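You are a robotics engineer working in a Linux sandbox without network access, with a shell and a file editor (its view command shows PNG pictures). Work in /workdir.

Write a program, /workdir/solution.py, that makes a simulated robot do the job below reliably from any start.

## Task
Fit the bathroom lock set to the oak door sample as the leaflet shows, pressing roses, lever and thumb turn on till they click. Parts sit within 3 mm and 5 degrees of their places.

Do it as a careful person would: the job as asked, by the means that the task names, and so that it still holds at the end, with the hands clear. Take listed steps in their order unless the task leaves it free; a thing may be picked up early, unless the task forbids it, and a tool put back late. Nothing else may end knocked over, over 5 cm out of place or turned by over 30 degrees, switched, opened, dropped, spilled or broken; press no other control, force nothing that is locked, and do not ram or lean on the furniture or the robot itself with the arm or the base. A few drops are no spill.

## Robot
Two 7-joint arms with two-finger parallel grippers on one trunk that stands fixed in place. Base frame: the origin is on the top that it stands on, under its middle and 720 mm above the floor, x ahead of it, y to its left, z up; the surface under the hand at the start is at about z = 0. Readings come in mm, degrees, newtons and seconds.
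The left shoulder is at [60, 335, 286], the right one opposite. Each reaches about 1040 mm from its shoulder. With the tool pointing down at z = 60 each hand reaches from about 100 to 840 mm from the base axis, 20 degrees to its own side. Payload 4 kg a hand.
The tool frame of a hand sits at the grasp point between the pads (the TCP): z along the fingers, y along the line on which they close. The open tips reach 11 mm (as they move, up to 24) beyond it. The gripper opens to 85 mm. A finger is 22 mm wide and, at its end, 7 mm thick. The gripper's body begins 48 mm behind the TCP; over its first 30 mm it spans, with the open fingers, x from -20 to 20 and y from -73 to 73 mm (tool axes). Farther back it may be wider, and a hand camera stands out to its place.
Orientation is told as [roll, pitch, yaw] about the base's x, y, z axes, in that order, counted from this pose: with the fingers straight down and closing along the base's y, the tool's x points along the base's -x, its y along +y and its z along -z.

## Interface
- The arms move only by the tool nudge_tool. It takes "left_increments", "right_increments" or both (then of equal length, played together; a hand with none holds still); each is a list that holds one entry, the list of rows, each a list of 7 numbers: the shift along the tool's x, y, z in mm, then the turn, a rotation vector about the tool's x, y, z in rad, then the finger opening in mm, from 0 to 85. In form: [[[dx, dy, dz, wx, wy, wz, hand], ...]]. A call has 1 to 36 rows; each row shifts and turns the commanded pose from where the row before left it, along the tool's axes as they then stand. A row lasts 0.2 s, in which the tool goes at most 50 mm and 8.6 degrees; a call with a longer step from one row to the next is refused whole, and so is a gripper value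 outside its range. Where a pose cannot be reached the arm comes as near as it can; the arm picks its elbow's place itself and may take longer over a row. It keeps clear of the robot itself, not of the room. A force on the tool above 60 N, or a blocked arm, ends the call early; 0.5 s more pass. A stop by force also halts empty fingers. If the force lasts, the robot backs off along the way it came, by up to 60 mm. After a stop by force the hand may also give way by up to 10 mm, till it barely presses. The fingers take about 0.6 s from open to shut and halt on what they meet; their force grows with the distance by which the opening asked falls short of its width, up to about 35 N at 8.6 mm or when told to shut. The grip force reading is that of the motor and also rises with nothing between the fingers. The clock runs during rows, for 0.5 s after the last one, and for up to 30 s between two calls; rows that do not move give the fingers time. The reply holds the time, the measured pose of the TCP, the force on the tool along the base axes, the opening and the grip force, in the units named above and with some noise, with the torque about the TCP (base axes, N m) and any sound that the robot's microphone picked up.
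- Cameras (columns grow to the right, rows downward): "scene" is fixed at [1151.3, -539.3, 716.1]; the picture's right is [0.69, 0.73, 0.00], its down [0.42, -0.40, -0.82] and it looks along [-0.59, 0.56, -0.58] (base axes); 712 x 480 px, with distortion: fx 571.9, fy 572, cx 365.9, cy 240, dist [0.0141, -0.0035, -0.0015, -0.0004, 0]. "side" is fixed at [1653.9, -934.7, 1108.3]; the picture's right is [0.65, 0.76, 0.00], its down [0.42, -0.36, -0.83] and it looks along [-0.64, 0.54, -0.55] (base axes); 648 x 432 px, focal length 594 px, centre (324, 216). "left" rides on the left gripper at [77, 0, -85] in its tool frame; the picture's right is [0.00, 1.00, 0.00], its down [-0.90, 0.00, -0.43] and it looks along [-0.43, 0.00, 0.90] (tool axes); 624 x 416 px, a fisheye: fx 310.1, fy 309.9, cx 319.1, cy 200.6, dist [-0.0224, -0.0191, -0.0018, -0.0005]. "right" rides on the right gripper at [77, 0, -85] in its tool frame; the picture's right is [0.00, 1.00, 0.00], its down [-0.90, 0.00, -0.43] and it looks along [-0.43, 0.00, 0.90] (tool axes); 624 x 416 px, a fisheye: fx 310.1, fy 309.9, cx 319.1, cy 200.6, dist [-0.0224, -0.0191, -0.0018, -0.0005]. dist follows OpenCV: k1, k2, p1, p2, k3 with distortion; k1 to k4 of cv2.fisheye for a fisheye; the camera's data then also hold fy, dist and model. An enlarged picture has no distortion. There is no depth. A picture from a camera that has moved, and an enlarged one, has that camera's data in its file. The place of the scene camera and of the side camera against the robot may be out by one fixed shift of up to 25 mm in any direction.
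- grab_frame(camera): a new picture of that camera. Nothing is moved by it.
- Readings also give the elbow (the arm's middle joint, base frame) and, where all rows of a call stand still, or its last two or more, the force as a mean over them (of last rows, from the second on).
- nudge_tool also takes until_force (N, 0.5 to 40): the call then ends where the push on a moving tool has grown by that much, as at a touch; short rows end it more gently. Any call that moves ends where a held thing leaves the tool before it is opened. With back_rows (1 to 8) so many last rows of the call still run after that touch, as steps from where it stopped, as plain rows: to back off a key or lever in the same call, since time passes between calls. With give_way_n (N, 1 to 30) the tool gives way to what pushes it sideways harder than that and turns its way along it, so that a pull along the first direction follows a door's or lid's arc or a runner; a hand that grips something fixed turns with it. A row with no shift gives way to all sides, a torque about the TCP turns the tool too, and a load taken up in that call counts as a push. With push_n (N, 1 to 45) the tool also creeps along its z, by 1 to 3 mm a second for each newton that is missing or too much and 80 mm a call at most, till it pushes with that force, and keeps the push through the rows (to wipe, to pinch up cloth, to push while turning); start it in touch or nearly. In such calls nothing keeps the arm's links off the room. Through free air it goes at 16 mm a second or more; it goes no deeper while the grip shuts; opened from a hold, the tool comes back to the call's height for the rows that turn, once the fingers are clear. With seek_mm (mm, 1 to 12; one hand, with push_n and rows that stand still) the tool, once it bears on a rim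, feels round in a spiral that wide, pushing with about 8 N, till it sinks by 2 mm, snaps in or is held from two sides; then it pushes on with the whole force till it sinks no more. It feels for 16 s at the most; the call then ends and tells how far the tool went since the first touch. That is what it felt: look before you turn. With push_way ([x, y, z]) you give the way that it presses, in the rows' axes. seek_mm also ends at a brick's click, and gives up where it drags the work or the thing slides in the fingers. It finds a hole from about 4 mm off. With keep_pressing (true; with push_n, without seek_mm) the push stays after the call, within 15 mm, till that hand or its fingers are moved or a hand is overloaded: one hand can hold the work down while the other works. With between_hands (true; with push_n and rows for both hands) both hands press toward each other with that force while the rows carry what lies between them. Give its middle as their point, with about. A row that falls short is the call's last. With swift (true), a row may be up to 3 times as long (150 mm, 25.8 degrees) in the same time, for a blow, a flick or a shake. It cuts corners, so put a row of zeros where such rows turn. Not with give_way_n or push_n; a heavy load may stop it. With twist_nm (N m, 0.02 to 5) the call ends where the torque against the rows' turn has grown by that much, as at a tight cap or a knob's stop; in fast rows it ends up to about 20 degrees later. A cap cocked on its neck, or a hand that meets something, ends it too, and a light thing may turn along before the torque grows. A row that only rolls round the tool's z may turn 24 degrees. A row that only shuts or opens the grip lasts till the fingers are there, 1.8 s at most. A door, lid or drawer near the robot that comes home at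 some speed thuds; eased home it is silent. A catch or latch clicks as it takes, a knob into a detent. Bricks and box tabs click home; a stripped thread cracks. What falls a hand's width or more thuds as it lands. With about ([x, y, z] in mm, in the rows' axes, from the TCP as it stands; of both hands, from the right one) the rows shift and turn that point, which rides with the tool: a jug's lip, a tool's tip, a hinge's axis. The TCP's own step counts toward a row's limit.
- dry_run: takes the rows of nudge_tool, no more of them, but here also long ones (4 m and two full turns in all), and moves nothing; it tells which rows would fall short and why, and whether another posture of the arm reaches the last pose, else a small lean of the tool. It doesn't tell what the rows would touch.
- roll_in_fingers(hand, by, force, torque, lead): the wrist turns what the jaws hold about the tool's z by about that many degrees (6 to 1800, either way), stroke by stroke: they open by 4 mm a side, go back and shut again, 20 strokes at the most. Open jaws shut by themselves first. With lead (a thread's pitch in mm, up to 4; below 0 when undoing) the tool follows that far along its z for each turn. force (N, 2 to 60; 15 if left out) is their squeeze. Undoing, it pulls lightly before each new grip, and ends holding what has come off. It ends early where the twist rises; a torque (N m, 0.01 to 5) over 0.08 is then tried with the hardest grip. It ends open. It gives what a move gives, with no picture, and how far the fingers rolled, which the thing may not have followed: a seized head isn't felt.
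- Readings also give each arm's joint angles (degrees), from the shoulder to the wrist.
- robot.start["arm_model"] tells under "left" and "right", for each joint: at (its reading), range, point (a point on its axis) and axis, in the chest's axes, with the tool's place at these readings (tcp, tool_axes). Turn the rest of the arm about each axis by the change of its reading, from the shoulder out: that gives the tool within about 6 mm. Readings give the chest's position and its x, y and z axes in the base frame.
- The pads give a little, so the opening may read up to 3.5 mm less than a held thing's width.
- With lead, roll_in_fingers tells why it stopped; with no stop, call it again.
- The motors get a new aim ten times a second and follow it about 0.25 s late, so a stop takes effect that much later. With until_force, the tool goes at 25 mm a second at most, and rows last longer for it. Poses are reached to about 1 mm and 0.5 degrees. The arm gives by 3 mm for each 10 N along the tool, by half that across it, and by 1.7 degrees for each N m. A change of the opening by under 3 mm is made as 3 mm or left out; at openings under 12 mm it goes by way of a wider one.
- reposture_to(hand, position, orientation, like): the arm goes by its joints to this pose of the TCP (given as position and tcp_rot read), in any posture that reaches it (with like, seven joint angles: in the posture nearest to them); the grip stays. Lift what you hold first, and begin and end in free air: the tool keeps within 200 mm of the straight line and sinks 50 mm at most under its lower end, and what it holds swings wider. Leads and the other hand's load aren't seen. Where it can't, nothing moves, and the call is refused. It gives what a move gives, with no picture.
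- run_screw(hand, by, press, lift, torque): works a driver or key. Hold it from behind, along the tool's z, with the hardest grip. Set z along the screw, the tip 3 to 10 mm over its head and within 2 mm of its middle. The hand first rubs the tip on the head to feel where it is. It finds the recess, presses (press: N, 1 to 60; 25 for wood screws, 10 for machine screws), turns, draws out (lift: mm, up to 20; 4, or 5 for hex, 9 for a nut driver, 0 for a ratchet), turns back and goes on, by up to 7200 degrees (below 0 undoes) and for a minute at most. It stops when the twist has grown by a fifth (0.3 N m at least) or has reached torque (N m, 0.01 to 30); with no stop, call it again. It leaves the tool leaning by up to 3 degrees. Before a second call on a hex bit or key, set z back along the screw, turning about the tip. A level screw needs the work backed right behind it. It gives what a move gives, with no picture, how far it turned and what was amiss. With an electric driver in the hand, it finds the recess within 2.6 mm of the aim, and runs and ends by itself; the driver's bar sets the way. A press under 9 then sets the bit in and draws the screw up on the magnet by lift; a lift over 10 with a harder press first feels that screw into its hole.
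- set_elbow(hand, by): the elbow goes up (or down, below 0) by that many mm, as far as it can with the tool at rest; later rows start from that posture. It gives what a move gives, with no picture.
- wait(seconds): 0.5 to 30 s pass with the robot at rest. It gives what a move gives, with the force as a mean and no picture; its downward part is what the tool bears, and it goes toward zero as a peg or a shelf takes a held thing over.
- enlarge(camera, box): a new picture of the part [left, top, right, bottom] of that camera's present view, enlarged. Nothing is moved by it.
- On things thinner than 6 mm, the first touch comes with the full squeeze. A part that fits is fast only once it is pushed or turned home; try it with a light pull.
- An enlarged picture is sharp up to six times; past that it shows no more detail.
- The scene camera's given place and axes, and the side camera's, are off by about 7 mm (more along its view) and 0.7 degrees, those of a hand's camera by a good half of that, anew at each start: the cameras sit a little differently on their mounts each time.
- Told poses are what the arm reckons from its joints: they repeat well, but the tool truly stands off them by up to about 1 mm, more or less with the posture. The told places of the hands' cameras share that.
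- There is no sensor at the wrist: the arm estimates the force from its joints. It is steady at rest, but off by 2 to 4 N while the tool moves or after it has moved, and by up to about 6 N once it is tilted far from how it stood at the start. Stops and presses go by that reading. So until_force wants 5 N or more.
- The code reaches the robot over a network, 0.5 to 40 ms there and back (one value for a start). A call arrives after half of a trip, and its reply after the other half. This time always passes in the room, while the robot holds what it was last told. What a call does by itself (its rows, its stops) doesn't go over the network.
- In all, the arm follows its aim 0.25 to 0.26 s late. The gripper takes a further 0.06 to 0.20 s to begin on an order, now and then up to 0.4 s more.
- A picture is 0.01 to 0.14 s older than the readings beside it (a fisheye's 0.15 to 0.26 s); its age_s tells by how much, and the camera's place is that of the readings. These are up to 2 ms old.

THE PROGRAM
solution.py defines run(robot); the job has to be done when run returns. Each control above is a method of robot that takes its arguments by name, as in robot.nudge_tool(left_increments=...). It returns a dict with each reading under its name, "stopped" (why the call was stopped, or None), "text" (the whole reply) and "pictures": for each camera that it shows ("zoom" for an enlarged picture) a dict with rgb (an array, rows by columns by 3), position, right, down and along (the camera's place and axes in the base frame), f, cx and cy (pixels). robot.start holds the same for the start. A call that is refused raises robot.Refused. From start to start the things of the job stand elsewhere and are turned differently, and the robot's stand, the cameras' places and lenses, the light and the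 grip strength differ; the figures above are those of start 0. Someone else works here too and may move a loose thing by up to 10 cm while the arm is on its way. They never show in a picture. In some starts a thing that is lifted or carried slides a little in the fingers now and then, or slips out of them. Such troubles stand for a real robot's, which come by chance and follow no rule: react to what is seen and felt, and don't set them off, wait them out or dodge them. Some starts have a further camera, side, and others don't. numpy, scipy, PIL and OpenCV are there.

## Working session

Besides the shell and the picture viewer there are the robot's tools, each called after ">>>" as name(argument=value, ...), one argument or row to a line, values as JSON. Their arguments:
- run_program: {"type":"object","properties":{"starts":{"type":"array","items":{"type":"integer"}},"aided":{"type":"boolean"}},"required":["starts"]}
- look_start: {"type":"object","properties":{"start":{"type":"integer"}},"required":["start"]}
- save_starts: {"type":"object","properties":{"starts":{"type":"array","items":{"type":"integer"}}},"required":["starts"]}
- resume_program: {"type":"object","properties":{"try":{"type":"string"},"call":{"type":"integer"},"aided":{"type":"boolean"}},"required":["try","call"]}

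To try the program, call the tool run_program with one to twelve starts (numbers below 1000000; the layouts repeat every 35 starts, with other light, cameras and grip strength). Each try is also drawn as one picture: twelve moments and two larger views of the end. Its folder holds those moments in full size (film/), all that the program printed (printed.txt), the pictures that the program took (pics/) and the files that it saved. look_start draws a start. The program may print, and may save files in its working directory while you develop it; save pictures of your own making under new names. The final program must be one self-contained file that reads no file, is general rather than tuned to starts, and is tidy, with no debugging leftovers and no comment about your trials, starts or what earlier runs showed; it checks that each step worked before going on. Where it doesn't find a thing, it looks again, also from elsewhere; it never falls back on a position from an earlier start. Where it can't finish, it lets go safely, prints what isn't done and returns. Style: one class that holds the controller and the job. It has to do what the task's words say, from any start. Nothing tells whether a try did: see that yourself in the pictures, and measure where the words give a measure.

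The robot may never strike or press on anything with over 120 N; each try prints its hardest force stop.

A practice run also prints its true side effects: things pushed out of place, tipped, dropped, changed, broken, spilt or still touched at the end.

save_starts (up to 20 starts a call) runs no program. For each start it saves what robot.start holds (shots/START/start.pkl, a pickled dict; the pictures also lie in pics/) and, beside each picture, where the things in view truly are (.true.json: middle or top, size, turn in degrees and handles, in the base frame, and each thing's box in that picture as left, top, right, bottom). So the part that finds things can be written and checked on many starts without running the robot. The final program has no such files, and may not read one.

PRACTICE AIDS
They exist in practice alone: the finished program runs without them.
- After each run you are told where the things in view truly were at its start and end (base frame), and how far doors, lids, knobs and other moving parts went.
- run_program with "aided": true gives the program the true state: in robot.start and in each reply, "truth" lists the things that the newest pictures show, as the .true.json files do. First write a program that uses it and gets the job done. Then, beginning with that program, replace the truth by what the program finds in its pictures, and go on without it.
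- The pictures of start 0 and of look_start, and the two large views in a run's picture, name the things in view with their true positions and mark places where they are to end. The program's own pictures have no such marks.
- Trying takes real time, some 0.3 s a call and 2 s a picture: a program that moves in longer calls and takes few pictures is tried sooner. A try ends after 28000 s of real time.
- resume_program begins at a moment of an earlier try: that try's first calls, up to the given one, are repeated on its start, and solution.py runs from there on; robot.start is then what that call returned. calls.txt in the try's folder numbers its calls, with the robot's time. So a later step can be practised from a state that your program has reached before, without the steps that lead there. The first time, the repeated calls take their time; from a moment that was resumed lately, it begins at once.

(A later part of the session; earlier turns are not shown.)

```bash
cd /workdir; cat src/50_robot.py
```

```text
# ---------------------------------------------------------------- the controller and the job

HANDS = ('left', 'right')
OTHER = dict(zip(HANDS, HANDS[::-1]))
CLUTTER, LIFT, LOOK_FROM, STANDOFF, HOVER, RELEASE = 45.0, 100.0, 100.0, 55.0, 10.0, 12.0
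TOUCH, FLUSH, RUN_UP = 7.0, 5.0, 15.0
HANDOVER, RELAY = 6.0, 14.0
SURVEY = np.array([(-280, -90, 10), (-260, 160, 10), (20, 190, 10), (20, -130, 10), (310, -110, 10), (330, 70, 10)])
OPEN_TABLE = (400, 0, 0)
BEHIND = box((-900, -190), (-900, 900), (-700, 1500))


class Setback(Exception):
    """A step did not work out."""


class Refusal(Setback):
    """A move cannot be made; the robot has not stirred."""


TROUBLES = (Setback, ValueError)  # the latter is what a fit or a search with nothing to go on raises


class LockFitter:
    def __init__(self, robot):
        self.robot, self.now = robot, robot.start
        self.random = np.random.default_rng(0)
        self.chains = {h: arm_chain(self.now['arm_model'][h], self.now['chest position']) for h in HANDS}
        self.cameras = {name: as_view(p, told_camera(p)) for name, p in self.now['pictures'].items()}
        self.mounts = {h: inv(self.tool(h)) @ self.cameras[h].camera for h in HANDS}
        self.fixes = {name: np.eye(4) for name in self.cameras}
        self.aims = {h: self.tool(h) for h in HANDS}
        self.openings = {h: OPEN for h in HANDS}
        self.loads = {h: None for h in HANDS}
        self.margin = 50.0
        self.sounds = []
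        self.door = self.leaflet = None
        self.scene_agrees, self.surveys, self.pushes = False, 0, 0
        self.parts, self.fitted, self.home, self.picks = {}, [], set(), []

    # ------------------------------------------------------------ readings

    def call(self, control, **arguments):
        try:
            reply = getattr(self.robot, control)(**arguments)
        except self.robot.Refused as refusal:
            raise Refusal(f'{control} was refused: {refusal}')
        if 'left_position' in reply:
            self.now = reply
        if reply.get('heard'):
            self.sounds.append(str(reply['heard']))
        for hand, load in self.loads.items():
            if load and (self.gap(hand) < 2 or f'{hand} hand): the held thing left' in str(reply.get('stopped'))):
                self.lose(hand)
        return reply

    def lose(self, hand):
        """A part has left the fingers: it is in its seat, or back where it lay, or else has to be looked for."""
        name = self.loads[hand].name
        lain = self.parts[name]
        self.parts[name], self.loads[hand] = self.load_pose(hand), None
        self.aims = {h: self.tool(h) for h in HANDS}
        if not self.at_seat(name):
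            if norm((self.parts.pop(name) - lain)[:2, 3]) < 15 and lain[2, 3] < DOOR_TOP:
                self.parts[name] = lain
        raise Setback(f'the {name} has slipped out of the fingers')

    def tool(self, hand):
        axes = Rotation.from_euler('xyz', self.now[hand + '_tcp_rot'], degrees=True).as_matrix()
        return pose(self.now[hand + '_position'], axes) @ DOWN

    def joints(self, hand):
        return np.array(self.now[hand + '_joint angles'], float)

    def gap(self, hand):
        return self.now[hand + '_finger_gap']

    def click(self):
        return any('snap' in sound for sound in self.sounds)

    # ------------------------------------------------------------ what is in the way

    def furniture(self):
        leaflet = placed(self.door, [LEAFLET_ZONE]) if self.leaflet is None else placed(self.leaflet, LEAFLET.solids)
        return placed(self.door, FIXTURES + LADDER) + leaflet + MAST + [BEHIND]

    def things(self, *without):
        held = [load.name for load in self.loads.values() if load]
        return solids_of({name: m for name, m in self.parts.items() if name not in (*without, *held)})

    def columns(self):
        """The arms' bases, generously."""
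        feet = [self.chains[hand].points[0] * (1, 1, 0) - 6 * X for hand in HANDS]
        return [rod(foot - 20 * Z, foot + 340 * Z, 66) for foot in feet]

    def arm_solids(self, hand, q=None, bare=False):
        """An arm with its column, hand and load, as it stands or in the posture q."""
        tools, points, axes = forward(self.chains[hand], np.array([self.joints(hand) if q is None else q]))
        nodes, load = spine(points, axes)[0], self.loads[hand]
        solids = placed(tools[0], fingers(round(self.gap(hand))) + PALM)
        solids += placed(tools[0] @ load.pose, shape_of(load.name).solids) if load and not bare else []
        for link in (0, 1, 3, 4, 6, 7, 9):
            a, b, radius = nodes[link], nodes[link + 1], SPINE_RADII[link]
            solids.append(rod(a - radius * unit(b - a), b + radius * unit(b - a), radius, radius - 5))
        return solids

    def arm_room(self, hand, q, other):
        """How far the links keep from the surroundings, the other arm and their own hand."""
        tools, points, axes = forward(self.chains[hand], q)
        centres, radii = arm_balls(points, axes)
        room = np.minimum(clearance(self.furniture() + other, centres, 130), centres[..., 2] - CLUTTER) - radii
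        column = points[:, 1, None] * np.c_[np.ones((5, 2)), np.linspace(0.2, 1, 5)]
        own = np.concatenate([column, centres[:, :8]], 1)
        palm = carried(tools, [(0, 0, -30), (30, 0, -110), (0, 0, -190), (0, 0, -300)])
        return np.minimum(room.min(1), norm(own[:, :, None] - palm[:, None], axis=3).min((1, 2)) - 125)

    def hand_room(self, hand, tools, other):
        """How far the hand and its load keep from everything, loose things on the table included."""
        cover, load = hand_balls(round(self.gap(hand))), self.loads[hand]
        if load:
            cover = np.concatenate([cover, balls(placed(load.pose, shape_of(load.name).solids), 20)])
        centres = carried(tools, cover[:, :3])
        room = np.minimum(clearance(self.furniture() + self.things() + other, centres, 110), centres[..., 2] - CLUTTER)
        return (room - cover[:, 3]).min(1)

    def peril(self, hand, tools):
        """A cost for carrying the load high or near the table's edge, and a rose on its edge, on which it would roll away."""
        load = self.loads[hand]
        if not load:
            return np.zeros(len(tools))
        poses = inv(self.door) @ tools @ load.pose
        inside = (WORKTOP.half - np.abs(poses[:, :3, 3] - WORKTOP.frame[:3, 3]))[:, :2].min(1)
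        tilt = np.degrees(np.arccos(np.minimum(np.abs(poses[:, 2, 2]), 1))) * load.name.endswith('rose')
        return poses[:, 2, 3] / 200 + 3.5 * ramp(inside, 340, 110) + tilt / 12

    def room(self, hand, q):
        other = self.arm_solids(OTHER[hand])
        tools = forward(self.chains[hand], q)[0]
        return np.c_[self.arm_room(hand, q, other), self.hand_room(hand, tools, other)]

    # ------------------------------------------------------------ moving

    def postures(self, hand, goals, other=None):
        """The best posture for each tool pose, and its cost (infinite where there is none)."""
        chain, now = self.chains[hand], self.joints(hand)
        starts = seeds(chain, goals, now)
        q, reached = inverse(chain, np.repeat(goals, starts.shape[1], 0), starts.reshape(-1, 7))
        cost = np.full(len(q), np.inf)
        if reached.any():
            found = q[reached]
            room = self.arm_room(hand, found, self.arm_solids(OTHER[hand]) if other is None else other)
            effort = strain(chain, found) + np.abs(found - now).max(1) / 150 + ramp(room, 45, 15)
            cost[reached] = np.where(room > 15, effort, np.inf)
        pick = np.arange(len(goals)) * starts.shape[1] + cost.reshape(len(goals), -1).argmin(1)
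        return q[pick], cost[pick]

    def detour(self, hand, q):
        """A cost for a posture whose straight way leads through the other arm or the furniture."""
        return 2 * ramp(self.room(hand, np.linspace(self.joints(hand), q, 9)[1:-1]).min(), 10, -60)

    def route(self, hand, goal, margin, retreat, daring):
        """Postures that lead to the goal along straight lines in joint space, or None. From tight
        ends the way has to gain room by retreat mm for each degree, until it has the margin.
        The load's peril may exceed that at the ends by daring."""
        chain, start = self.chains[hand], self.joints(hand)
        ends = np.array([start, goal])
        at_ends = self.room(hand, ends) - 4
        peril = self.peril(hand, forward(chain, ends)[0]).max() + daring

        def free(q):
            needed = (at_ends + retreat * np.abs(q[:, None] - ends).max(2)[..., None]).min(1)
            return (self.room(hand, q) >= np.minimum(needed, margin)).all(1) & (self.peril(hand, forward(chain, q)[0]) < peril)

        def linked(a, b):
            count = int(np.abs(b - a) @ (0.4, 0.4, 0.3, 0.35, 0.2, 0.2, 0.1)) + 2
            way = a + np.r_[1:count, 0.25, 0.5, count - 0.5, count - 0.25][:, None] / count * (b - a)
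            return free(way[::4]).all() and free(way).all()

        if linked(start, goal):
            return [goal]
        from_start, to_goal = [], []
        for spread in (8, 16, 28, 45):
            vias = start + self.random.uniform(0, 1, (200, 1)) * (goal - start) + self.random.normal(0, spread, (200, 7))
            vias = vias[(limit_room(chain, vias).min(1) > 8) & (strain(chain, vias) < 6)]
            vias = vias[free(vias)] if len(vias) else vias
            for via in sorted(vias, key=lambda v: norm(v - ends, axis=1).sum())[:30]:
                first, second = linked(start, via), linked(via, goal)
                if first and second:
                    return [via, goal]
                from_start += [via] * bool(first)
                to_goal += [via] * bool(second)
            for a, b in sorted(product(from_start, to_goal), key=lambda pair: norm(pair[0] - pair[1]))[:25]:
                if linked(a, b):
                    return [a, b, goal]
        return None

    def swing(self, hand, q, goal=None):
        """Goes straight in joint space, in as many pieces as the robot's own limits for that ask."""
        way = np.linspace(self.joints(hand), q, 21)
        tools = forward(self.chains[hand], way)[0]
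        track, goal = tools[:, :3, 3], tools[-1] if goal is None else goal
        if min(track[[0, -1], 2]) - track[:, 2].min() < 35 and norm(track - np.linspace(track[0], track[-1], 21), axis=1).max() < 150:
            try:
                reply = self.call('reposture_to', hand=hand, position=goal[:3, 3].tolist(), like=q.tolist(),
                                  orientation=euler_angles(goal @ DOWN))
            except Refusal:
                if np.abs(way[-1] - way[0]).max() < 15:
                    return self.move(hand, tools[10], goal)
            else:
                self.aims[hand] = goal
                return self.arrive(hand, reply)
        self.swing(hand, way[10])
        self.swing(hand, q, goal)

    def arrive(self, hand, reply):
        """Checks a move through free air, and keeps the reckoned commanded pose true."""
        off = untwist(inv(self.aims[hand]) @ self.tool(hand))
        close = not reply['stopped'] and norm(off[:3]) < 2.5 and norm(off[3:]) < 1.5
        self.aims[hand] = self.aims[hand] @ twist(0.3 * off) if close else self.tool(hand)
        if reply['stopped'] or norm(off[:3]) > 25 or norm(off[3:]) > 6:
            raise Setback(f"the {hand} hand did not arrive: {reply['stopped'] or 'it fell short'}")
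        return close

    def travel(self, hand, q, goal=None):
        for demands in ((self.margin, 0.5, 0.8), (self.margin, 0.5, 3), (12, 0.1, np.inf)):
            if way := self.route(hand, q, *demands):
                for via in way[:-1]:
                    self.swing(hand, via)
                return self.swing(hand, q, goal)
        raise Refusal(f'the {hand} arm finds no free way')

    def rows(self, hand, goals, step=45.0, **options):
        """One nudge_tool call that runs straight from goal to goal."""
        poses = [self.aims[hand]]
        for goal in goals:
            poses += between(poses[-1], goal, max(step, norm(goal[:3, 3] - poses[-1][:3, 3]) * len(goals) / 34))
        steps = [untwist(inv(a) @ b) for a, b in zip(poses, poses[1:])]
        table = [[*s[:3].tolist(), *np.radians(s[3:]).tolist(), float(self.openings[hand])] for s in steps]
        self.aims[hand] = poses[-1]
        return self.call('nudge_tool', **{hand + '_increments': [table]}, **options)

    def move(self, hand, *goals, step=40.0):
        if not self.arrive(hand, self.rows(hand, goals, step)):
            self.arrive(hand, self.rows(hand, goals[-1:], step))

    def feel(self, hand, goal, force, step=4.0):
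        """Moves until the push has grown by the force, and tells whether it did."""
        start = self.aims[hand]
        touched = bool(self.rows(hand, [goal], step, until_force=force)['stopped'])
        if touched:
            way = goal[:3, 3] - start[:3, 3]
            share = (self.tool(hand) - start)[:3, 3] @ way / (way @ way)
            self.aims[hand] = pose(share * way) @ start @ twist(np.r_[0, 0, 0, share * untwist(inv(start) @ goal)[3:]])
        return touched

    def probe(self, hand, goal, near=2.0):
        """Feels its way to the goal, and tells how far it stays short. The force reading wavers,
        so a stop that is not near the goal counts only if the hand stops there again."""
        left = np.inf
        while self.feel(hand, goal, TOUCH):
            before, left = left, apart(self.tool(hand), goal)[0]
            if left < near or left > before - 1.2 or self.click():
                return left
        return 0.0

    def jaws(self, hand, opening):
        self.openings[hand] = min(opening, OPEN)
        self.rows(hand, [self.aims[hand]])
        return self.gap(hand)

    def rest_posture(self, hand):
        """Folded back over its own shoulder, or as near to that as the surroundings allow."""
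        q = np.tile([0.0, -20, 0, 104, 0, 96, np.clip(self.joints(hand)[6], -90, 90)], (5, 1))
        q[:, 0] = np.arange(0, 50, 10) * (1 if hand == 'left' else -1)
        room = np.minimum(self.arm_room(hand, q, []), self.hand_room(hand, forward(self.chains[hand], q)[0], []))
        return q[np.minimum(room, 35).argmax()]

    def rest(self, hand):
        q = self.rest_posture(hand)
        if np.abs(q - self.joints(hand))[:6].max() > 12:
            self.travel(hand, q)
```

```bash
cd /workdir; cat src/80_job.py
```

```text
    # ------------------------------------------------------------ fitting a held part

    def align(self, hand, name):
        """Brings the part before its seat, by what both hands' cameras see of it and of the door. Gives the last views."""
        model, load, seat = shape_of(name), self.loads[hand], self.door @ SEATS[name]
        hover, mouth = seat @ pose(-(model.depth + HOVER) * model.way), moved(seat, model.nose - model.depth * model.way)
        self.move(hand, shift(z=15) @ hover @ inv(load.pose), step=25)
        path = [s for m in (hover, seat) for s in placed(m @ inv(load.pose), fingers(spread_for(load.width, 6)) + PALM)]
        self.face(OTHER[hand], (mouth + moved(hover, model.middle)) / 2, (250, 300), (45, 57, 68), along=self.tool(hand)[:3, 1],
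                  keep_clear=path, targets=np.r_[moved(hover, thinned(model.points, 40)), [mouth]])
        for _ in range(5):
            middle = (mouth + 2 * moved(self.load_pose(hand), model.middle)) / 3
            views = [self.anchored(self.photo(h, middle, 100), mouth) for h in (hand, OTHER[hand])]
            self.check_load(hand, views)
            if self.lugs_unknown(hand) or not suits_fitting(name, inv(load.pose), load.width):
                raise Setback('it has shifted in the fingers')
            off, turned = apart(self.load_pose(hand), hover)
            self.move(hand, hover @ inv(load.pose), step=25)
            if off < 3 and turned < 2.5:
                return views
        raise Setback('it does not stay in line with its seat')

    def spindle_top(self, name, views, screens):
        """Where the top of a seated spindle is; it has some play."""
        model, seat = shape_of(name), self.door @ SEATS[name]
        screens = screens + self.furniture() + self.things(name)
        spindle, match = fit_pose(model, views, seat, (0.5, 0.5, 0.3, 1.5, 1.5, 3), (2.5, 1.2, 0.7), screens)
        return moved(spindle if match > 0.2 else seat, model.length * Z)

    def short_of(self, hand, goal, way):
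        return (goal - self.tool(hand))[:3, 3] @ way

    def past(self, hand, goal, way, beyond):
        """The commanded pose carried on along the way, until it is that far beyond the goal."""
        return pose(((goal - self.aims[hand])[:3, 3] @ way + beyond) * way) @ self.aims[hand]

    def seek(self, hand, way):
        """Lets the tool feel its way in from a rim."""
        self.call('nudge_tool', **{hand + '_increments': [[[0.0] * 6 + [float(self.openings[hand])]] * 3]},
                  push_n=9, seek_mm=4, push_way=(way @ self.tool(hand)[:3, :3]).tolist())
        self.aims[hand] = self.tool(hand)

    def slide_in(self, hand, goal, way, play):
        """Moves along the way to the goal, feeling past rims. Tells how far it stays short."""
        left = np.inf
        for _ in range(3):
            self.probe(hand, self.past(hand, goal, way, play / 2), 1.5 * play)
            before, left = left, self.short_of(hand, goal, way)
            if left < play or left > before - 1.5 or self.click():
                break
            self.seek(hand, way)
        return self.short_of(hand, goal, way)

    def press(self, hand, goal, way, forces):
        """Presses toward the goal ever harder, until there is a click. The arm stops late, so more
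        than the greatest stopping force is reached by going a little faster."""
        for force in forces:
            if not self.click():
                self.feel(hand, self.past(hand, goal, way, 0.5 * force + 6), min(force, 40), 1.5 + 0.15 * max(force - 40, 0))

    def insert(self, hand, q, symmetry):
        """Puts a held part into its seat as far as the fingers can take it, and lets go."""
        load = self.loads[hand]
        name, model, seat = load.name, shape_of(load.name), self.door @ SEATS[load.name]
        load.pose = load.pose @ symmetry
        way, hover = self.door[:3, :3] @ model.way, seat @ pose(-(model.depth + HOVER) * model.way)
        self.rest(OTHER[hand])
        self.travel(hand, q, shift(z=STANDOFF) @ hover @ inv(load.pose))
        try:
            views = self.align(hand, name)
            grip = inv(load.pose)
            self.sounds.clear()
            self.home.discard(THROUGH.get(name))
            if name in CLICKING:
                top = self.spindle_top(CLICKING[name], views, placed(self.load_pose(hand), model.solids))
                threaded = pose(top - 5 * Z, seat[:3, :3]) @ grip
                self.move(hand, shift(z=9) @ threaded, step=25)
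                if self.slide_in(hand, threaded, way, 1.5) > 2.5:
                    raise Setback('it does not go over its spindle')
                self.feel(hand, pose(((threaded - seat @ grip)[:3, 3] @ way + 1.5) * way) @ seat @ grip, TOUCH)
            released = seat @ pose(-self.let_go_at(name, grip, load.width) * model.way)
            goal = released @ grip
            left = self.slide_in(hand, goal, way, 3.0 if name in CLICKING else 1.5)
            if left > 3.5 and not self.click():
                raise Setback(f'it stops {left:.0f} mm short')
        except Setback:
            load.lugs_gap = 0
            self.withdraw(hand, min(self.short_of(hand, hover @ inv(load.pose), way), 0) * way)
            self.withdraw(hand, STANDOFF * Z)
            raise
        if name in CLICKING and not self.click():
            askew = heading_of(inv(seat) @ self.load_pose(hand))
            if abs(askew) > 0.8 and model is not ROSE:
                self.rows(hand, [seat @ turn(Z, -askew) @ inv(seat) @ self.aims[hand]])
            self.press(hand, goal, way, (14, 26, 36))
        self.let_go(hand)
        self.parts[name] = pose(-left * way) @ released
        if name in CLICKING and self.click():
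            self.arrived(name)
        self.withdraw(hand, STANDOFF * Z)

    # ------------------------------------------------------------ pushing a part home with the fingertips

    def offset(self, name):
        """How far the part is short of its seat, how far beside the way there, and how far turned."""
        model, found = shape_of(name), []
        for symmetry in model.symmetries:
            off = untwist(inv(self.door @ SEATS[name]) @ self.parts[name] @ symmetry)
            off[5] *= not name.endswith('rose')
            short = -off[:3] @ model.way
            found.append((short, norm(off[:3] + short * model.way), norm(off[3:])))
        return min(found, key=lambda entry: entry[2])

    def at_seat(self, name):
        short, beside, turned = self.offset(name)
        return -8 < short < shape_of(name).depth and beside < 8 and turned < 20

    def started(self, name):
        """Whether the part is so far in that a push takes it home."""
        short, beside, turned = self.offset(name)
        return -8 < short < (48 if name in TUBES else 20 if name in THROUGH else 7) and beside < 5 and turned < 12

    def arrived(self, name):
        self.parts[name] = self.door @ SEATS[name]
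        self.home.add(name)

    def push(self, name):
        """Pushes a part until it clicks or, if it has no catch, until it is felt to be in its place."""
        model, seat = shape_of(name), self.door @ SEATS[name]
        way, (gap, tips, forces) = self.door[:3, :3] @ model.way, model.pushed
        ends = np.array([seat @ frame(tips, -Z, k * X) @ shift(z=-tip_reach(max(gap, 2))) for k in (1, -1)])
        befores = pose(-(max(self.offset(name)[0], 0) + RUN_UP) * way) @ ends
        aboves = shift(z=STANDOFF) @ befores
        blocked = np.where(hand_gap(befores, gap, self.furniture() + self.things(name)) > 1, 0, np.inf)
        plans = [(cost + blocked[k] + apart(self.tool(hand), aboves[k])[0] / 200, hand, k, q) for hand in HANDS if not self.loads[hand]
                 for k, (q, cost) in enumerate(zip(*self.ways_in(hand, aboves, befores, ends)))]
        cost, hand, k, q = min(plans, key=rating)
        if not np.isfinite(cost):
            raise Setback(f'no hand can get behind the {name}')
        self.rest(OTHER[hand])
        self.travel(hand, q, aboves[k])
        self.jaws(hand, gap)
        try:
            if self.probe(hand, befores[k]) > 2:
                raise Setback(f'the fingers met something before the {name}')
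            if self.probe(hand, pose(7 * way) @ ends[k], 9):
                self.press(hand, ends[k], way, forces)
            left = self.short_of(hand, ends[k], way)
        finally:
            self.withdraw(hand, -8 * way)
            self.withdraw(hand, STANDOFF * Z)
        self.parts[name] = pose(-left * way) @ seat
        if not (self.click() if name in CLICKING else -4 < left < 2):
            raise Setback(f'the {name} does not go home')
        self.arrived(name)

    # ------------------------------------------------------------ the job

    def take(self, name):
        """Picks the part up, or first makes room for that."""
        if not self.at_seat(name):
            self.locate(name)
        plan = self.plan_pick(name)
        if plan:
            return self.pick(name, plan)
        point = moved(self.parts[name], shape_of(name).middle)
        others = {n: distance(placed(m, shape_of(n).solids), point) for n, m in self.parts.items() if n not in (name, *self.fitted)}
        if min(others.values(), default=np.inf) < 70:
            self.clear_away(min(others, key=others.get))
        elif self.at_seat(name):
            raise Setback('the fingers cannot get at it')
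        else:
            self.drag(name)

    def hunt(self, name):
        """Looks for a part all over the worktop, then in its seat, and for a spindle also on end or in its rack."""
        views = self.survey()
        if name in self.parts or self.examine(name):
            return
        if name not in SPINDLE_RACK:
            raise Setback('it is nowhere to be seen')
        score, part = standing(shape_of(name), views, self.door, self.things() + self.columns(), self.furniture())
        self.parts[name] = part if score > 0.36 else self.door @ SPINDLE_RACK[name]

    def in_the_way(self, name):
        """A loose part that lies where this one has to pass, if there is one."""
        model, seat, grasp = shape_of(name), self.door @ SEATS[name], fitting_grasps(name)[0]
        points = np.r_[model.points, moved(grasp.pose, hand_skin(grasp.width + 12))]
        swept = np.concatenate([moved(seat @ pose(-short * model.way), points) for short in np.arange(0, model.depth + HOVER + 5, 12)])
        return next((n for n, m in self.parts.items() if n not in (name, *self.fitted)
                     and clearance(placed(m, shape_of(n).solids), swept, 10).min() < 2.5), None)

    def clear_away(self, name):
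        self.locate(name)
        plan = self.plan_pick(name, to_fit=False)
        if plan is None:
            return self.drag(name)
        self.pick(name, plan)
        self.put_down(plan.hand)

    def bring(self, hand):
        """Takes a held part one step on: to its seat if the grip suits, or else into a better grip."""
        load = self.loads[hand]
        model = shape_of(load.name)
        if not self.holds(hand, load.width):
            raise Setback('it has slipped in the fingers')
        grips = np.array([inv(load.pose @ symmetry) for symmetry in model.symmetries])
        suits = np.array([suits_fitting(load.name, grip, load.width) for grip in grips])
        if suits.any() and self.lugs_unknown(hand):
            return self.find_lugs(hand)
        if suits.any():
            q, cost = self.seatings(hand, load.name, grips, load.width)
            cost = np.where(suits, cost + 0.5 * (np.arange(len(cost)) > 0), np.inf)
            if np.isfinite(cost.min()):
                return self.insert(hand, q[cost.argmin()], model.symmetries[cost.argmin()])
        options = takeovers(load.name, grips[0], load.width)[:8]
        if options:
            later = self.seatings(OTHER[hand], load.name, np.array([g.pose for _, _, g in options]), options[0][2].width)[1]
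            options = [(cost + more, s, g) for (cost, s, g), more in zip(options, later) if np.isfinite(more)]
        if options:
            return self.hand_over(hand, options)
        self.put_down(hand)

    def advance(self, name):
        """Does the next thing that the part needs."""
        holder = next((hand for hand in HANDS if self.loads[hand]), None)
        if disturbed := next((n for n in self.fitted if n not in self.home), None):
            self.push(disturbed)
        elif holder:
            (self.bring if self.loads[holder].name == name else self.put_down)(holder)
        elif blocker := self.in_the_way(name):
            self.clear_away(blocker)
        elif name not in self.parts:
            self.hunt(name)
        elif self.started(name) and self.pushes < 3:
            self.pushes += 1
            self.push(name)
        else:
            self.take(name)

    def recover(self, name):
        """After a setback: takes empty hands out of the way, lays down a part that is badly held, looks at the seat."""
        for hand in sorted(HANDS, key=lambda h: bool(self.loads[h])):
            with suppress(*TROUBLES):
                if load := self.loads[hand]:
                    load.setbacks += 1
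                    if load.setbacks > 2 or not self.holds(hand, load.width):
                        self.put_down(hand)
                else:
                    self.rest(hand)
        if not any(self.loads.values()) and name in self.parts and name not in self.home and self.at_seat(name):
            with suppress(*TROUBLES):
                self.examine(name)

    def fit_part(self, name):
        self.sounds.clear()
        self.pushes = setbacks = 0
        for _ in range(40):
            try:
                self.advance(name)
            except TROUBLES as setback:
                print(f'{name}: {setback}')
                self.recover(name)
                setbacks += 1
            if self.home >= {name, *self.fitted}:
                return self.fitted.append(name)
            if setbacks == 12:
                break
        raise Setback(f'The {name} could not be fitted.')

    def prepare(self):
        for _ in range(3):
            try:
                return self.get_bearings()
            except TROUBLES as setback:
                print(f'looking round: {setback}')
        raise Setback('The workplace could not be made out.')

    def clear_hands(self):
        """Lays down whatever is still held, and takes both hands away from the work."""
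        for hand in HANDS * 2:
            try:
                if self.loads[hand]:
                    self.put_down(hand)
                if self.door is not None:
                    self.rest(hand)
            except TROUBLES as setback:
                print(f'finishing: {setback}')

    def work(self):
        try:
            self.prepare()
            for name in SEATS:
                self.fit_part(name)
        except Setback as setback:
            print(setback)
        self.clear_hands()
        undone = [name for name in SEATS if name not in self.fitted]
        print('Not fitted: ' + ', '.join(undone) if undone else 'The lock set is fitted.')


def run(robot):
    LockFitter(robot).work()
```

```bash
cd /workdir; cat src/70_handle.py
```

```text
    # ------------------------------------------------------------ choosing how to hold a part

    def resting(self, hand):
        return self.arm_solids(hand, self.rest_posture(hand))

    def ways_in(self, hand, *stages):
        """Posture and cost for tool poses from which the arm can go straight on through the later stages."""
        other = self.resting(OTHER[hand])
        first, cost = self.postures(hand, stages[0], other)
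        q, cover = first, hand_balls(40)
        for start, goal in zip(stages, stages[1:]):
            q, good = follow(self.chains[hand], q, start, goal)
            cost = np.where(good & (self.arm_room(hand, q, other) > 10), cost, np.inf)
        room = np.min([(clearance(other, carried(tools, cover[:, :3]), 80) - cover[:, 3]).min(1) for tools in stages], 0)
        return first, np.where(room > 0, cost + 0.5 * strain(self.chains[hand], q) + 2 * ramp(room, 25, 0), np.inf)

    def seatings(self, hand, name, grips, width):
        """For each grip: the posture above the seat from which the part can be fitted, and its cost."""
        model, seat = shape_of(name), self.door @ SEATS[name]
        shorts = np.array([self.let_go_at(name, grip, width) for grip in grips])
        ends = np.array([seat @ pose(-max(short, 4) * model.way) @ grip for grip, short in zip(grips, shorts)])
        hovers = seat @ pose(-(model.depth + HOVER) * model.way) @ grips
        obstacles = self.furniture() + self.things(name)
        room = np.min([hand_gap(tools, gap, obstacles) for tools, gap in (
            (ends, width), (ends, width + RELEASE), ((ends + hovers) / 2, width), (hovers, width))], 0)
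        q, cost = self.ways_in(hand, shift(z=STANDOFF) @ hovers, hovers, ends)
        return q, np.where((room > 1) & (shorts < 42), cost + ramp(room, 4, 1), np.inf)

    @staticmethod
    def let_go_at(name, grip, width):
        """How far short of its seat a part is when the fingers have to let it go."""
        if name not in TUBES:
            return 0.0
        points = moved(grip, hand_skin(round(width)))
        return points[points[:, 2] < DOOR_TOP - MORTISE_Z + 5, 1].max(initial=0) + 4

    def tried_before(self, name, tool):
        """A cost for picking the part up once more in a way that has not got it fitted."""
        gaps = [apart(tool, earlier) for picked, earlier in self.picks if picked == name]
        return sum(1.2 * ramp(turned, 25, 0) for off, turned in gaps if off < 20)

    def pick_options(self, name, options, margin=1.2):
        """Of the pairs of symmetry and grasp, the cheapest ones with which a hand can lift the part."""
        part, obstacles = self.parts[name], self.furniture() + self.things(name)
        options = sorted(options, key=lambda option: option[1].cost)
        tools = np.reshape([part @ symmetry @ g.pose for symmetry, g in options], (-1, 4, 4))
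        tips = np.array([[(x, k * (g.width / 2 + 9), tip_reach(g.width)) for x in (-11, 11) for k in (1, -1)] for _, g in options])
        possible = (tools[:, 2, 2] < -0.5) & (carried(tools, tips.reshape(-1, 4, 3))[..., 2].min(1) > margin - 0.4)
        plans, rooms = [], {}
        for hand in HANDS:
            wrists = moved_by_each(tools, -310 * Z) - self.chains[hand].points[1]
            free = []
            for k in np.flatnonzero(possible & (norm(wrists, axis=1) < 728)):
                grasp = options[k][1]
                if k not in rooms:
                    rooms[k] = (grasp.fits or pads_only(name, grasp)) and approach_room(tools[k], grasp.width, obstacles, margin)
                free += [k] * bool(rooms[k])
                if len(free) == 150:
                    break
            if free:
                q, cost = self.ways_in(hand, tools[free] @ shift(z=-LOOK_FROM), tools[free], shift(z=LIFT) @ tools[free])
                for k, posture, effort in zip(free, q, cost):
                    (symmetry, grasp), (opening, room) = options[k], rooms[k]
                    effort += grasp.cost + 2 * ramp(room, 8, 1) + 2 * ramp(opening - grasp.width, 16, 8) + 3 * (1 + tools[k, 2, 2])
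                    effort += self.tried_before(name, tools[k])
                    plans.append(SimpleNamespace(hand=hand, q=posture, tool=tools[k], symmetry=symmetry, grasp=grasp,
                                                 opening=opening, cost=effort))
        return sorted((plan for plan in plans if np.isfinite(plan.cost)), key=lambda plan: plan.cost)

    def plan_pick(self, name, to_fit=True):
        """How the part is best picked up: in a grasp that fits it, else in one that the other hand
        can take it from, else in any grasp that lets it be laid down in the open."""
        fitting = fitting_grasps(name)
        seat_costs = {hand: dict(zip(map(id, fitting), self.seatings(hand, name, np.array([g.pose for g in fitting]), fitting[0].width)[1]))
                      for hand in HANDS}
        direct = self.pick_options(name, product(shape_of(name).symmetries, fitting))
        best = min(((p.cost + to_fit * min(seat_costs[p.hand][id(p.grasp)], RELAY), p) for p in direct),
                   key=rating, default=(np.inf, None))
        if best[0] < HANDOVER + 1:
            return best[1]
        for count, margin in ((1200, 1.2), (4000, 1.05), (4000, 0.2)):
            rough = self.pick_options(name, [(np.eye(4), g) for g in rough_grasps(name, self.parts[name], self.random, count)], margin)
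            if direct or rough:
                break
        for plan in sorted(direct + rough, key=lambda p: p.cost):
            total = plan.cost + to_fit * RELAY
            if to_fit and plan.cost + HANDOVER < best[0]:
                total = min([total] + [plan.cost + HANDOVER + cost + seat_costs[OTHER[plan.hand]][id(g)]
                                       for cost, _, g in takeovers(name, plan.grasp.pose, plan.grasp.width)])
            best = min(best, (total, plan), key=rating)
        return best[1]

    def meet(self, hand, relatives, costs, retreat=False):
        """Brings the hand into the open so that the other can take one of the poses relative to it,
        and the other hand to there or, for a handover, to LOOK_FROM before it. Tells which pose."""
        other, load = OTHER[hand], self.loads[hand]
        level = load.name.endswith('rose') * load.pose[:3, 2] * np.sign(load.pose[2, 2])
        picks = self.random.integers(len(relatives), size=2400 if level.any() else 600)
        tools = []
        for relative in relatives[picks]:
            across = Z - relative[:3, 2] + relative[:3, 3] / 300
            down = unit(Z + relative[:3, 2] + 0.1 * unit(np.cross(across, X + 0.1 * Y))) + self.random.uniform(0, 5) * level
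            midway = frame(relative[:3, 3] / 2, down, across)
            place = self.random.uniform((270, -150, 150), (590, 130, 320))
            swivel = twist(np.r_[0, 0, 0, self.random.normal(0, (10, 11, self.random.choice((28, 70))))])
            tools.append(frame(place, -Z, -Y if hand == 'left' else Y) @ swivel @ inv(midway))
        tools = np.array(tools)
        partners = tools @ relatives[picks]
        back = shift(z=-LOOK_FROM * retreat)
        q, cost = self.ways_in(hand, tools, tools @ back)
        others_q, others_cost = self.ways_in(other, partners @ back, partners)
        room = np.minimum(self.hand_room(hand, tools, []), self.hand_room(other, partners @ back, []))
        cost = np.where(room > 30, cost + others_cost + self.peril(hand, tools) + np.array(costs)[picks], np.inf)
        for k in np.argsort(cost)[:30]:
            if np.isfinite(cost[k]) and self.arm_room(other, others_q[k:k + 1], self.arm_solids(hand, q[k]))[0] > 30:
                self.rest(other)
                self.travel(hand, q[k], tools[k])
                self.travel(other, others_q[k], partners[k] @ back)
                return picks[k]
        raise Setback('the hands find no place to meet')

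    # ------------------------------------------------------------ holding

    def load_pose(self, hand):
        return self.tool(hand) @ self.loads[hand].pose

    def holds(self, hand, width):
        return max(width - 5, 2) < self.gap(hand) < width + 3.5

    def grip(self, hand, name, part, grasp):
        """Shuts the fingers on a part that is in the given pose."""
        self.jaws(hand, 0)
        if not self.holds(hand, grasp.width):
            self.jaws(hand, spread_for(max(self.gap(hand), grasp.width), 5))
            raise Setback('the fingers did not get it')
        self.pushes = 0
        self.loads[hand] = SimpleNamespace(name=name, pose=clamped(inv(self.tool(hand)) @ part, grasp), width=grasp.width,
                                           lean=self.tool(hand), flat=grasp.fits or name in (*TUBES, *THROUGH), lugs_gap=0, setbacks=0)

    def let_go(self, hand, opening=None):
        load = self.loads[hand]
        self.parts[load.name], self.loads[hand] = self.load_pose(hand), None
        self.jaws(hand, opening or load.width + RELEASE)

    def withdraw(self, hand, way):
        """Goes back into free air from wherever the hand has got to."""
        goal = pose(way) @ self.tool(hand)
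        reply = self.rows(hand, [goal], 20)
        self.aims[hand] = self.tool(hand)
        if reply['stopped']:
            raise Setback(f"the {hand} hand was stopped: {reply['stopped']}")

    def check_load(self, hand, views):
        """Sees from two sides how the part lies in the fingers now; it may have slid or swung between the pads."""
        load, model = self.loads[hand], shape_of(self.loads[hand].name)
        if not self.holds(hand, load.width):
            raise Setback('it has slipped in the fingers')
        pads, screens = self.tool(hand) @ shift(z=tip_reach(load.width) - 6), self.fixed_solids()
        before, rocking = self.load_pose(hand), 0.1 if load.flat else 2.0

        def slipped(part, six):
            return pads @ twist(six) @ inv(pads) @ part

        def merit(part, seen, tolerance):
            slip = untwist(inv(pads) @ part @ inv(before) @ pads)
            return evidence(model, seen, part, screens, tolerance) - norm(slip * (1.5, 3, 1.2, 1, 0.8, 1))

        def fitted_from(start):
            x, _ = fit(model, views, lambda x, v: inv(v.camera) @ slipped(start, x), (3, 0.7, 3, rocking, 4, rocking), (3, 1.5, 0.7), screens)
            part, seen = slipped(start, x), shifted(views, x[6:])
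            return merit(part, seen, 0.45), part, seen

        guesses = [slipped(before, six) for six in self.random.laplace(0, (3, 0, 4, 0, 7, 0), (180, 6))]
        best = max(map(fitted_from, [before] + sorted(guesses, key=lambda m: -merit(m, views, 1.6))[:6]), key=rating)
        for six in self.random.normal(0, (1.5, 0, 2, 0, 2.5, 0), (7, 6)):
            best = max(best, fitted_from(slipped(best[1], six)), key=rating)
        score, part, seen = best
        if min(support(model, [view], part, screens).sum() for view in seen) < 8 or score < 5:
            raise Setback('it does not show in the fingers')
        load.pose = inv(self.tool(hand)) @ part

    def two_views(self, hand):
        """The held part as the cameras of both hands see it."""
        model = shape_of(self.loads[hand].name)
        views = [self.photo(h, moved(self.load_pose(hand), model.middle), model.radius + 20) for h in (hand, OTHER[hand])]
        views[1].slack = 1.5
        return views

    def pick(self, name, plan):
        hand, model = plan.hand, shape_of(name)
        self.picks.append((name, plan.tool))
        self.rest(OTHER[hand])
        self.travel(hand, plan.q, plan.tool @ shift(z=-LOOK_FROM))
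        view = self.read(self.photo(hand, moved(self.parts[name], model.middle), model.radius + 25))
        part, match = fit_pose(model, [view], self.parts[name], (1.2, 1.2, 1.2, 1.5, 1.5, 1.5), (3, 1.5, 0.8), self.furniture())
        if match < 0.13:
            raise Setback('it is not where it was')
        tool = pose((part - self.parts[name])[:3] @ np.r_[model.middle, 1] * (1, 1, 0.5)) @ plan.tool
        self.jaws(hand, plan.opening)
        try:
            self.move(hand, tool @ shift(z=-35))
            left = self.probe(hand, tool)
            if left > 3.5:
                raise Setback('the fingers met something on the way to it')
            if left:
                self.withdraw(hand, 1.3 * Z)
            self.grip(hand, name, part @ plan.symmetry, plan.grasp)
        except Setback:
            self.withdraw(hand, -LOOK_FROM * tool[:3, 2])
            raise
        self.move(hand, *(shift(z=z) @ self.aims[hand] for z in (4, 12, LIFT)), step=20)

    def hand_over(self, giver, options):
        taker, load = OTHER[giver], self.loads[giver]
        model = shape_of(load.name)
        self.jaws(taker, spread_for(options[0][2].width, 12))
        choice = self.meet(giver, np.array([load.pose @ s @ g.pose for _, s, g in options]), [o[0] for o in options], True)
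        _, symmetry, grasp = options[choice]
        views = self.two_views(giver)
        self.check_load(giver, views)
        views[0].slack, views[1].slack = 1.5, 0.2
        part = fit_pose(model, views, self.load_pose(giver), (1.5, 1.5, 1.5, 0.5, 0.5, 0.5), (2, 1, 0.6))[0]
        tool = part @ symmetry @ grasp.pose
        self.jaws(taker, spread_for(grasp.width, 6))
        try:
            self.move(taker, tool @ shift(z=-LOOK_FROM + 20), tool @ shift(z=-40))
            if self.probe(taker, tool) > 3:
                raise Setback('the second hand met something')
            self.grip(taker, load.name, part @ symmetry, grasp)
        except Setback:
            self.withdraw(taker, -LOOK_FROM * tool[:3, 2])
            raise
        self.let_go(giver, load.width + 14)
        self.loads[taker].lean = DOWN
        self.withdraw(giver, -LOOK_FROM * self.tool(giver)[:3, 2])

    def find_lugs(self, hand):
        """Shows a rose's underside to the other hand's camera, to see how its lugs are turned."""
        other, load = OTHER[hand], self.loads[hand]
        to_tool = inv(self.mounts[other] @ self.fixes[other] @ turn(X, 8))
        centre, normal = load.pose[:3, 3], load.pose[:3, 2]
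        sights = [unit(k * np.cross(Y, normal) - 0.6 * normal) for k in (1, -1)]
        relatives = [frame(centre + 215 * s, -s, Y) @ turn(Z, a) @ to_tool for s in sights for a in range(0, 360, 45)]
        self.meet(hand, np.array(relatives), np.zeros(len(relatives)))
        views = self.two_views(hand)
        self.check_load(hand, views)
        view = views[1]
        part = fit_pose(ROSE, [view], self.load_pose(hand), (2, 2, 2, 1, 1, 0.01))[0]
        rough, dark = onto_lugs([view], part)
        view.slack = 0.1
        lugs, match = max((fit_pose(ROSE.lugs, [view], rough @ turn(Z, a), (1, 1, 1, 0.3, 0.3, 4), (2, 1.2, 0.7, 0.5))
                           for a in range(-12, 13, 4)), key=itemgetter(1))
        if dark < LUG_DARKNESS or match < 0.2:
            raise Setback('its lugs do not show')
        load.pose, load.lugs_gap = load.pose @ turn(Z, heading_of(inv(part) @ lugs)), self.gap(hand)

    def lugs_unknown(self, hand):
        """Whether the load is a rose whose lugs have not been seen since it last shifted between the pads."""
        return self.loads[hand].name.endswith('rose') and abs(self.gap(hand) - self.loads[hand].lugs_gap) > 0.25

    def slides(self, name, opening):
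        """Tool poses from which fingers with that opening can slide the part along, the poses to which they go, and the costs."""
        model, part = shape_of(name), self.parts[name]
        obstacles, points = self.furniture() + self.things(name) + self.columns(), moved(part, thinned(model.points, 300))
        found = list(catches(points, opening, self.random) if opening else shoves(points, self.door, self.random))
        found = [(tool, pose(way) @ tool, cost + cramped(points + way, obstacles)) for tool, way, cost in found
                 if opening or clearance(obstacles, points + np.linspace(0.1, 1, 6)[:, None, None] * way).min() > -2.5]
        tools, ends, costs = (np.array([entry[k] for entry in found]) for k in range(3))
        stages = [(0, back, opening, obstacles + placed(part, model.solids)) for back in (0, 15, 40)]
        stages += [(share, back, gap, obstacles) for share, back in ((0, 0), (0.2, 0), (0.4, 0), (0.7, 0), (1, 0), (1, 25))
                   for gap in {max(opening // 2 - 7, 0), opening}]
        for share, back, gap, solids in stages:
            if len(tools):
                room = hand_gap((tools + share * (ends - tools)) @ shift(z=-back), gap, solids)
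                tools, ends, costs = tools[room > 1], ends[room > 1], (costs + 0.3 * ramp(room, 6, 1))[room > 1]
        best = np.argsort(costs)[:50]
        return tools[best], ends[best], costs[best]

    def plan_drag(self, name):
        plans = []
        for opening in (0, 22, 38, 54, 70, 84):
            tools, ends, costs = self.slides(name, opening)
            for hand in HANDS if len(tools) else ():
                q, efforts = self.ways_in(hand, tools @ shift(z=-LOOK_FROM), tools, ends, ends @ shift(z=-LOOK_FROM))
                plans += [SimpleNamespace(hand=hand, q=q[k], tool=tools[k], end=ends[k], opening=opening,
                                          cost=costs[k] + efforts[k] + self.tried_before(name, tools[k]))
                          for k in np.flatnonzero(np.isfinite(efforts))]
        if not plans:
            raise Setback(f'the fingers cannot get at the {name}')
        return min(plans, key=lambda plan: plan.cost)

    def drag(self, name):
        """Slides a part out of a place in which there is no proper grasp, pinched anyhow or pushed by the fingertips."""
        plan = self.plan_drag(name)
        hand, tool = plan.hand, plan.tool
        self.picks.append((name, tool))
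        self.rest(OTHER[hand])
        self.travel(hand, plan.q, tool @ shift(z=-LOOK_FROM))
        self.jaws(hand, plan.opening)
        try:
            self.move(hand, tool @ shift(z=-35))
            if self.probe(hand, tool) > 3.5 or (plan.opening and self.jaws(hand, 0) < 2):
                raise Setback(f'the fingers did not get the {name}')
            self.probe(hand, shift(z=1) @ plan.end)
            self.parts[name] = pose((self.tool(hand) - tool)[:3, 3] * (1, 1, 0)) @ self.parts[name]
        finally:
            self.jaws(hand, plan.opening)
            self.withdraw(hand, -LOOK_FROM * tool[:3, 2])

    def put_down(self, hand):
        """Lays what the hand holds on a free part of the table."""
        load, model = self.loads[hand], shape_of(self.loads[hand].name)
        spots = moved(self.door, ground((-450, 500), (-300, 250), 0, 40).reshape(-1, 3))
        obstacles = self.furniture() + self.things() + self.columns()
        room = distance(obstacles + placed(self.door, [APRON]), spots + 10 * Z) - model.radius
        spots = spots[np.argsort(norm(spots - OPEN_TABLE, axis=1) - 10 * np.minimum(room, 55))[:12]]
        tools = []
        for spot, heading in product(spots, range(0, 360, 45)):
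            tool = turn(Z, heading) @ pose(axes=load.lean[:3, :3])
            lowest = min(moved(tool @ load.pose, model.points)[:, 2].min(), moved(tool, hand_skin(round(load.width)))[:, 2].min())
            tools.append(pose(spot - moved(tool @ load.pose, model.middle) * (1, 1, 0) - lowest * Z) @ tool)
        tools = np.array(tools)
        q, cost = self.ways_in(hand, shift(z=LIFT) @ tools, tools)
        cost[hand_gap(tools, load.width + RELEASE, obstacles) < 8] = np.inf
        best = cost.argmin()
        if not np.isfinite(cost[best]):
            raise Setback('there is no place to lay it down')
        self.rest(OTHER[hand])
        self.travel(hand, q[best], shift(z=LIFT) @ tools[best])
        self.move(hand, shift(z=25) @ tools[best])
        self.probe(hand, shift(z=-3) @ tools[best], 5)
        self.let_go(hand)
        self.withdraw(hand, LIFT * Z)
```

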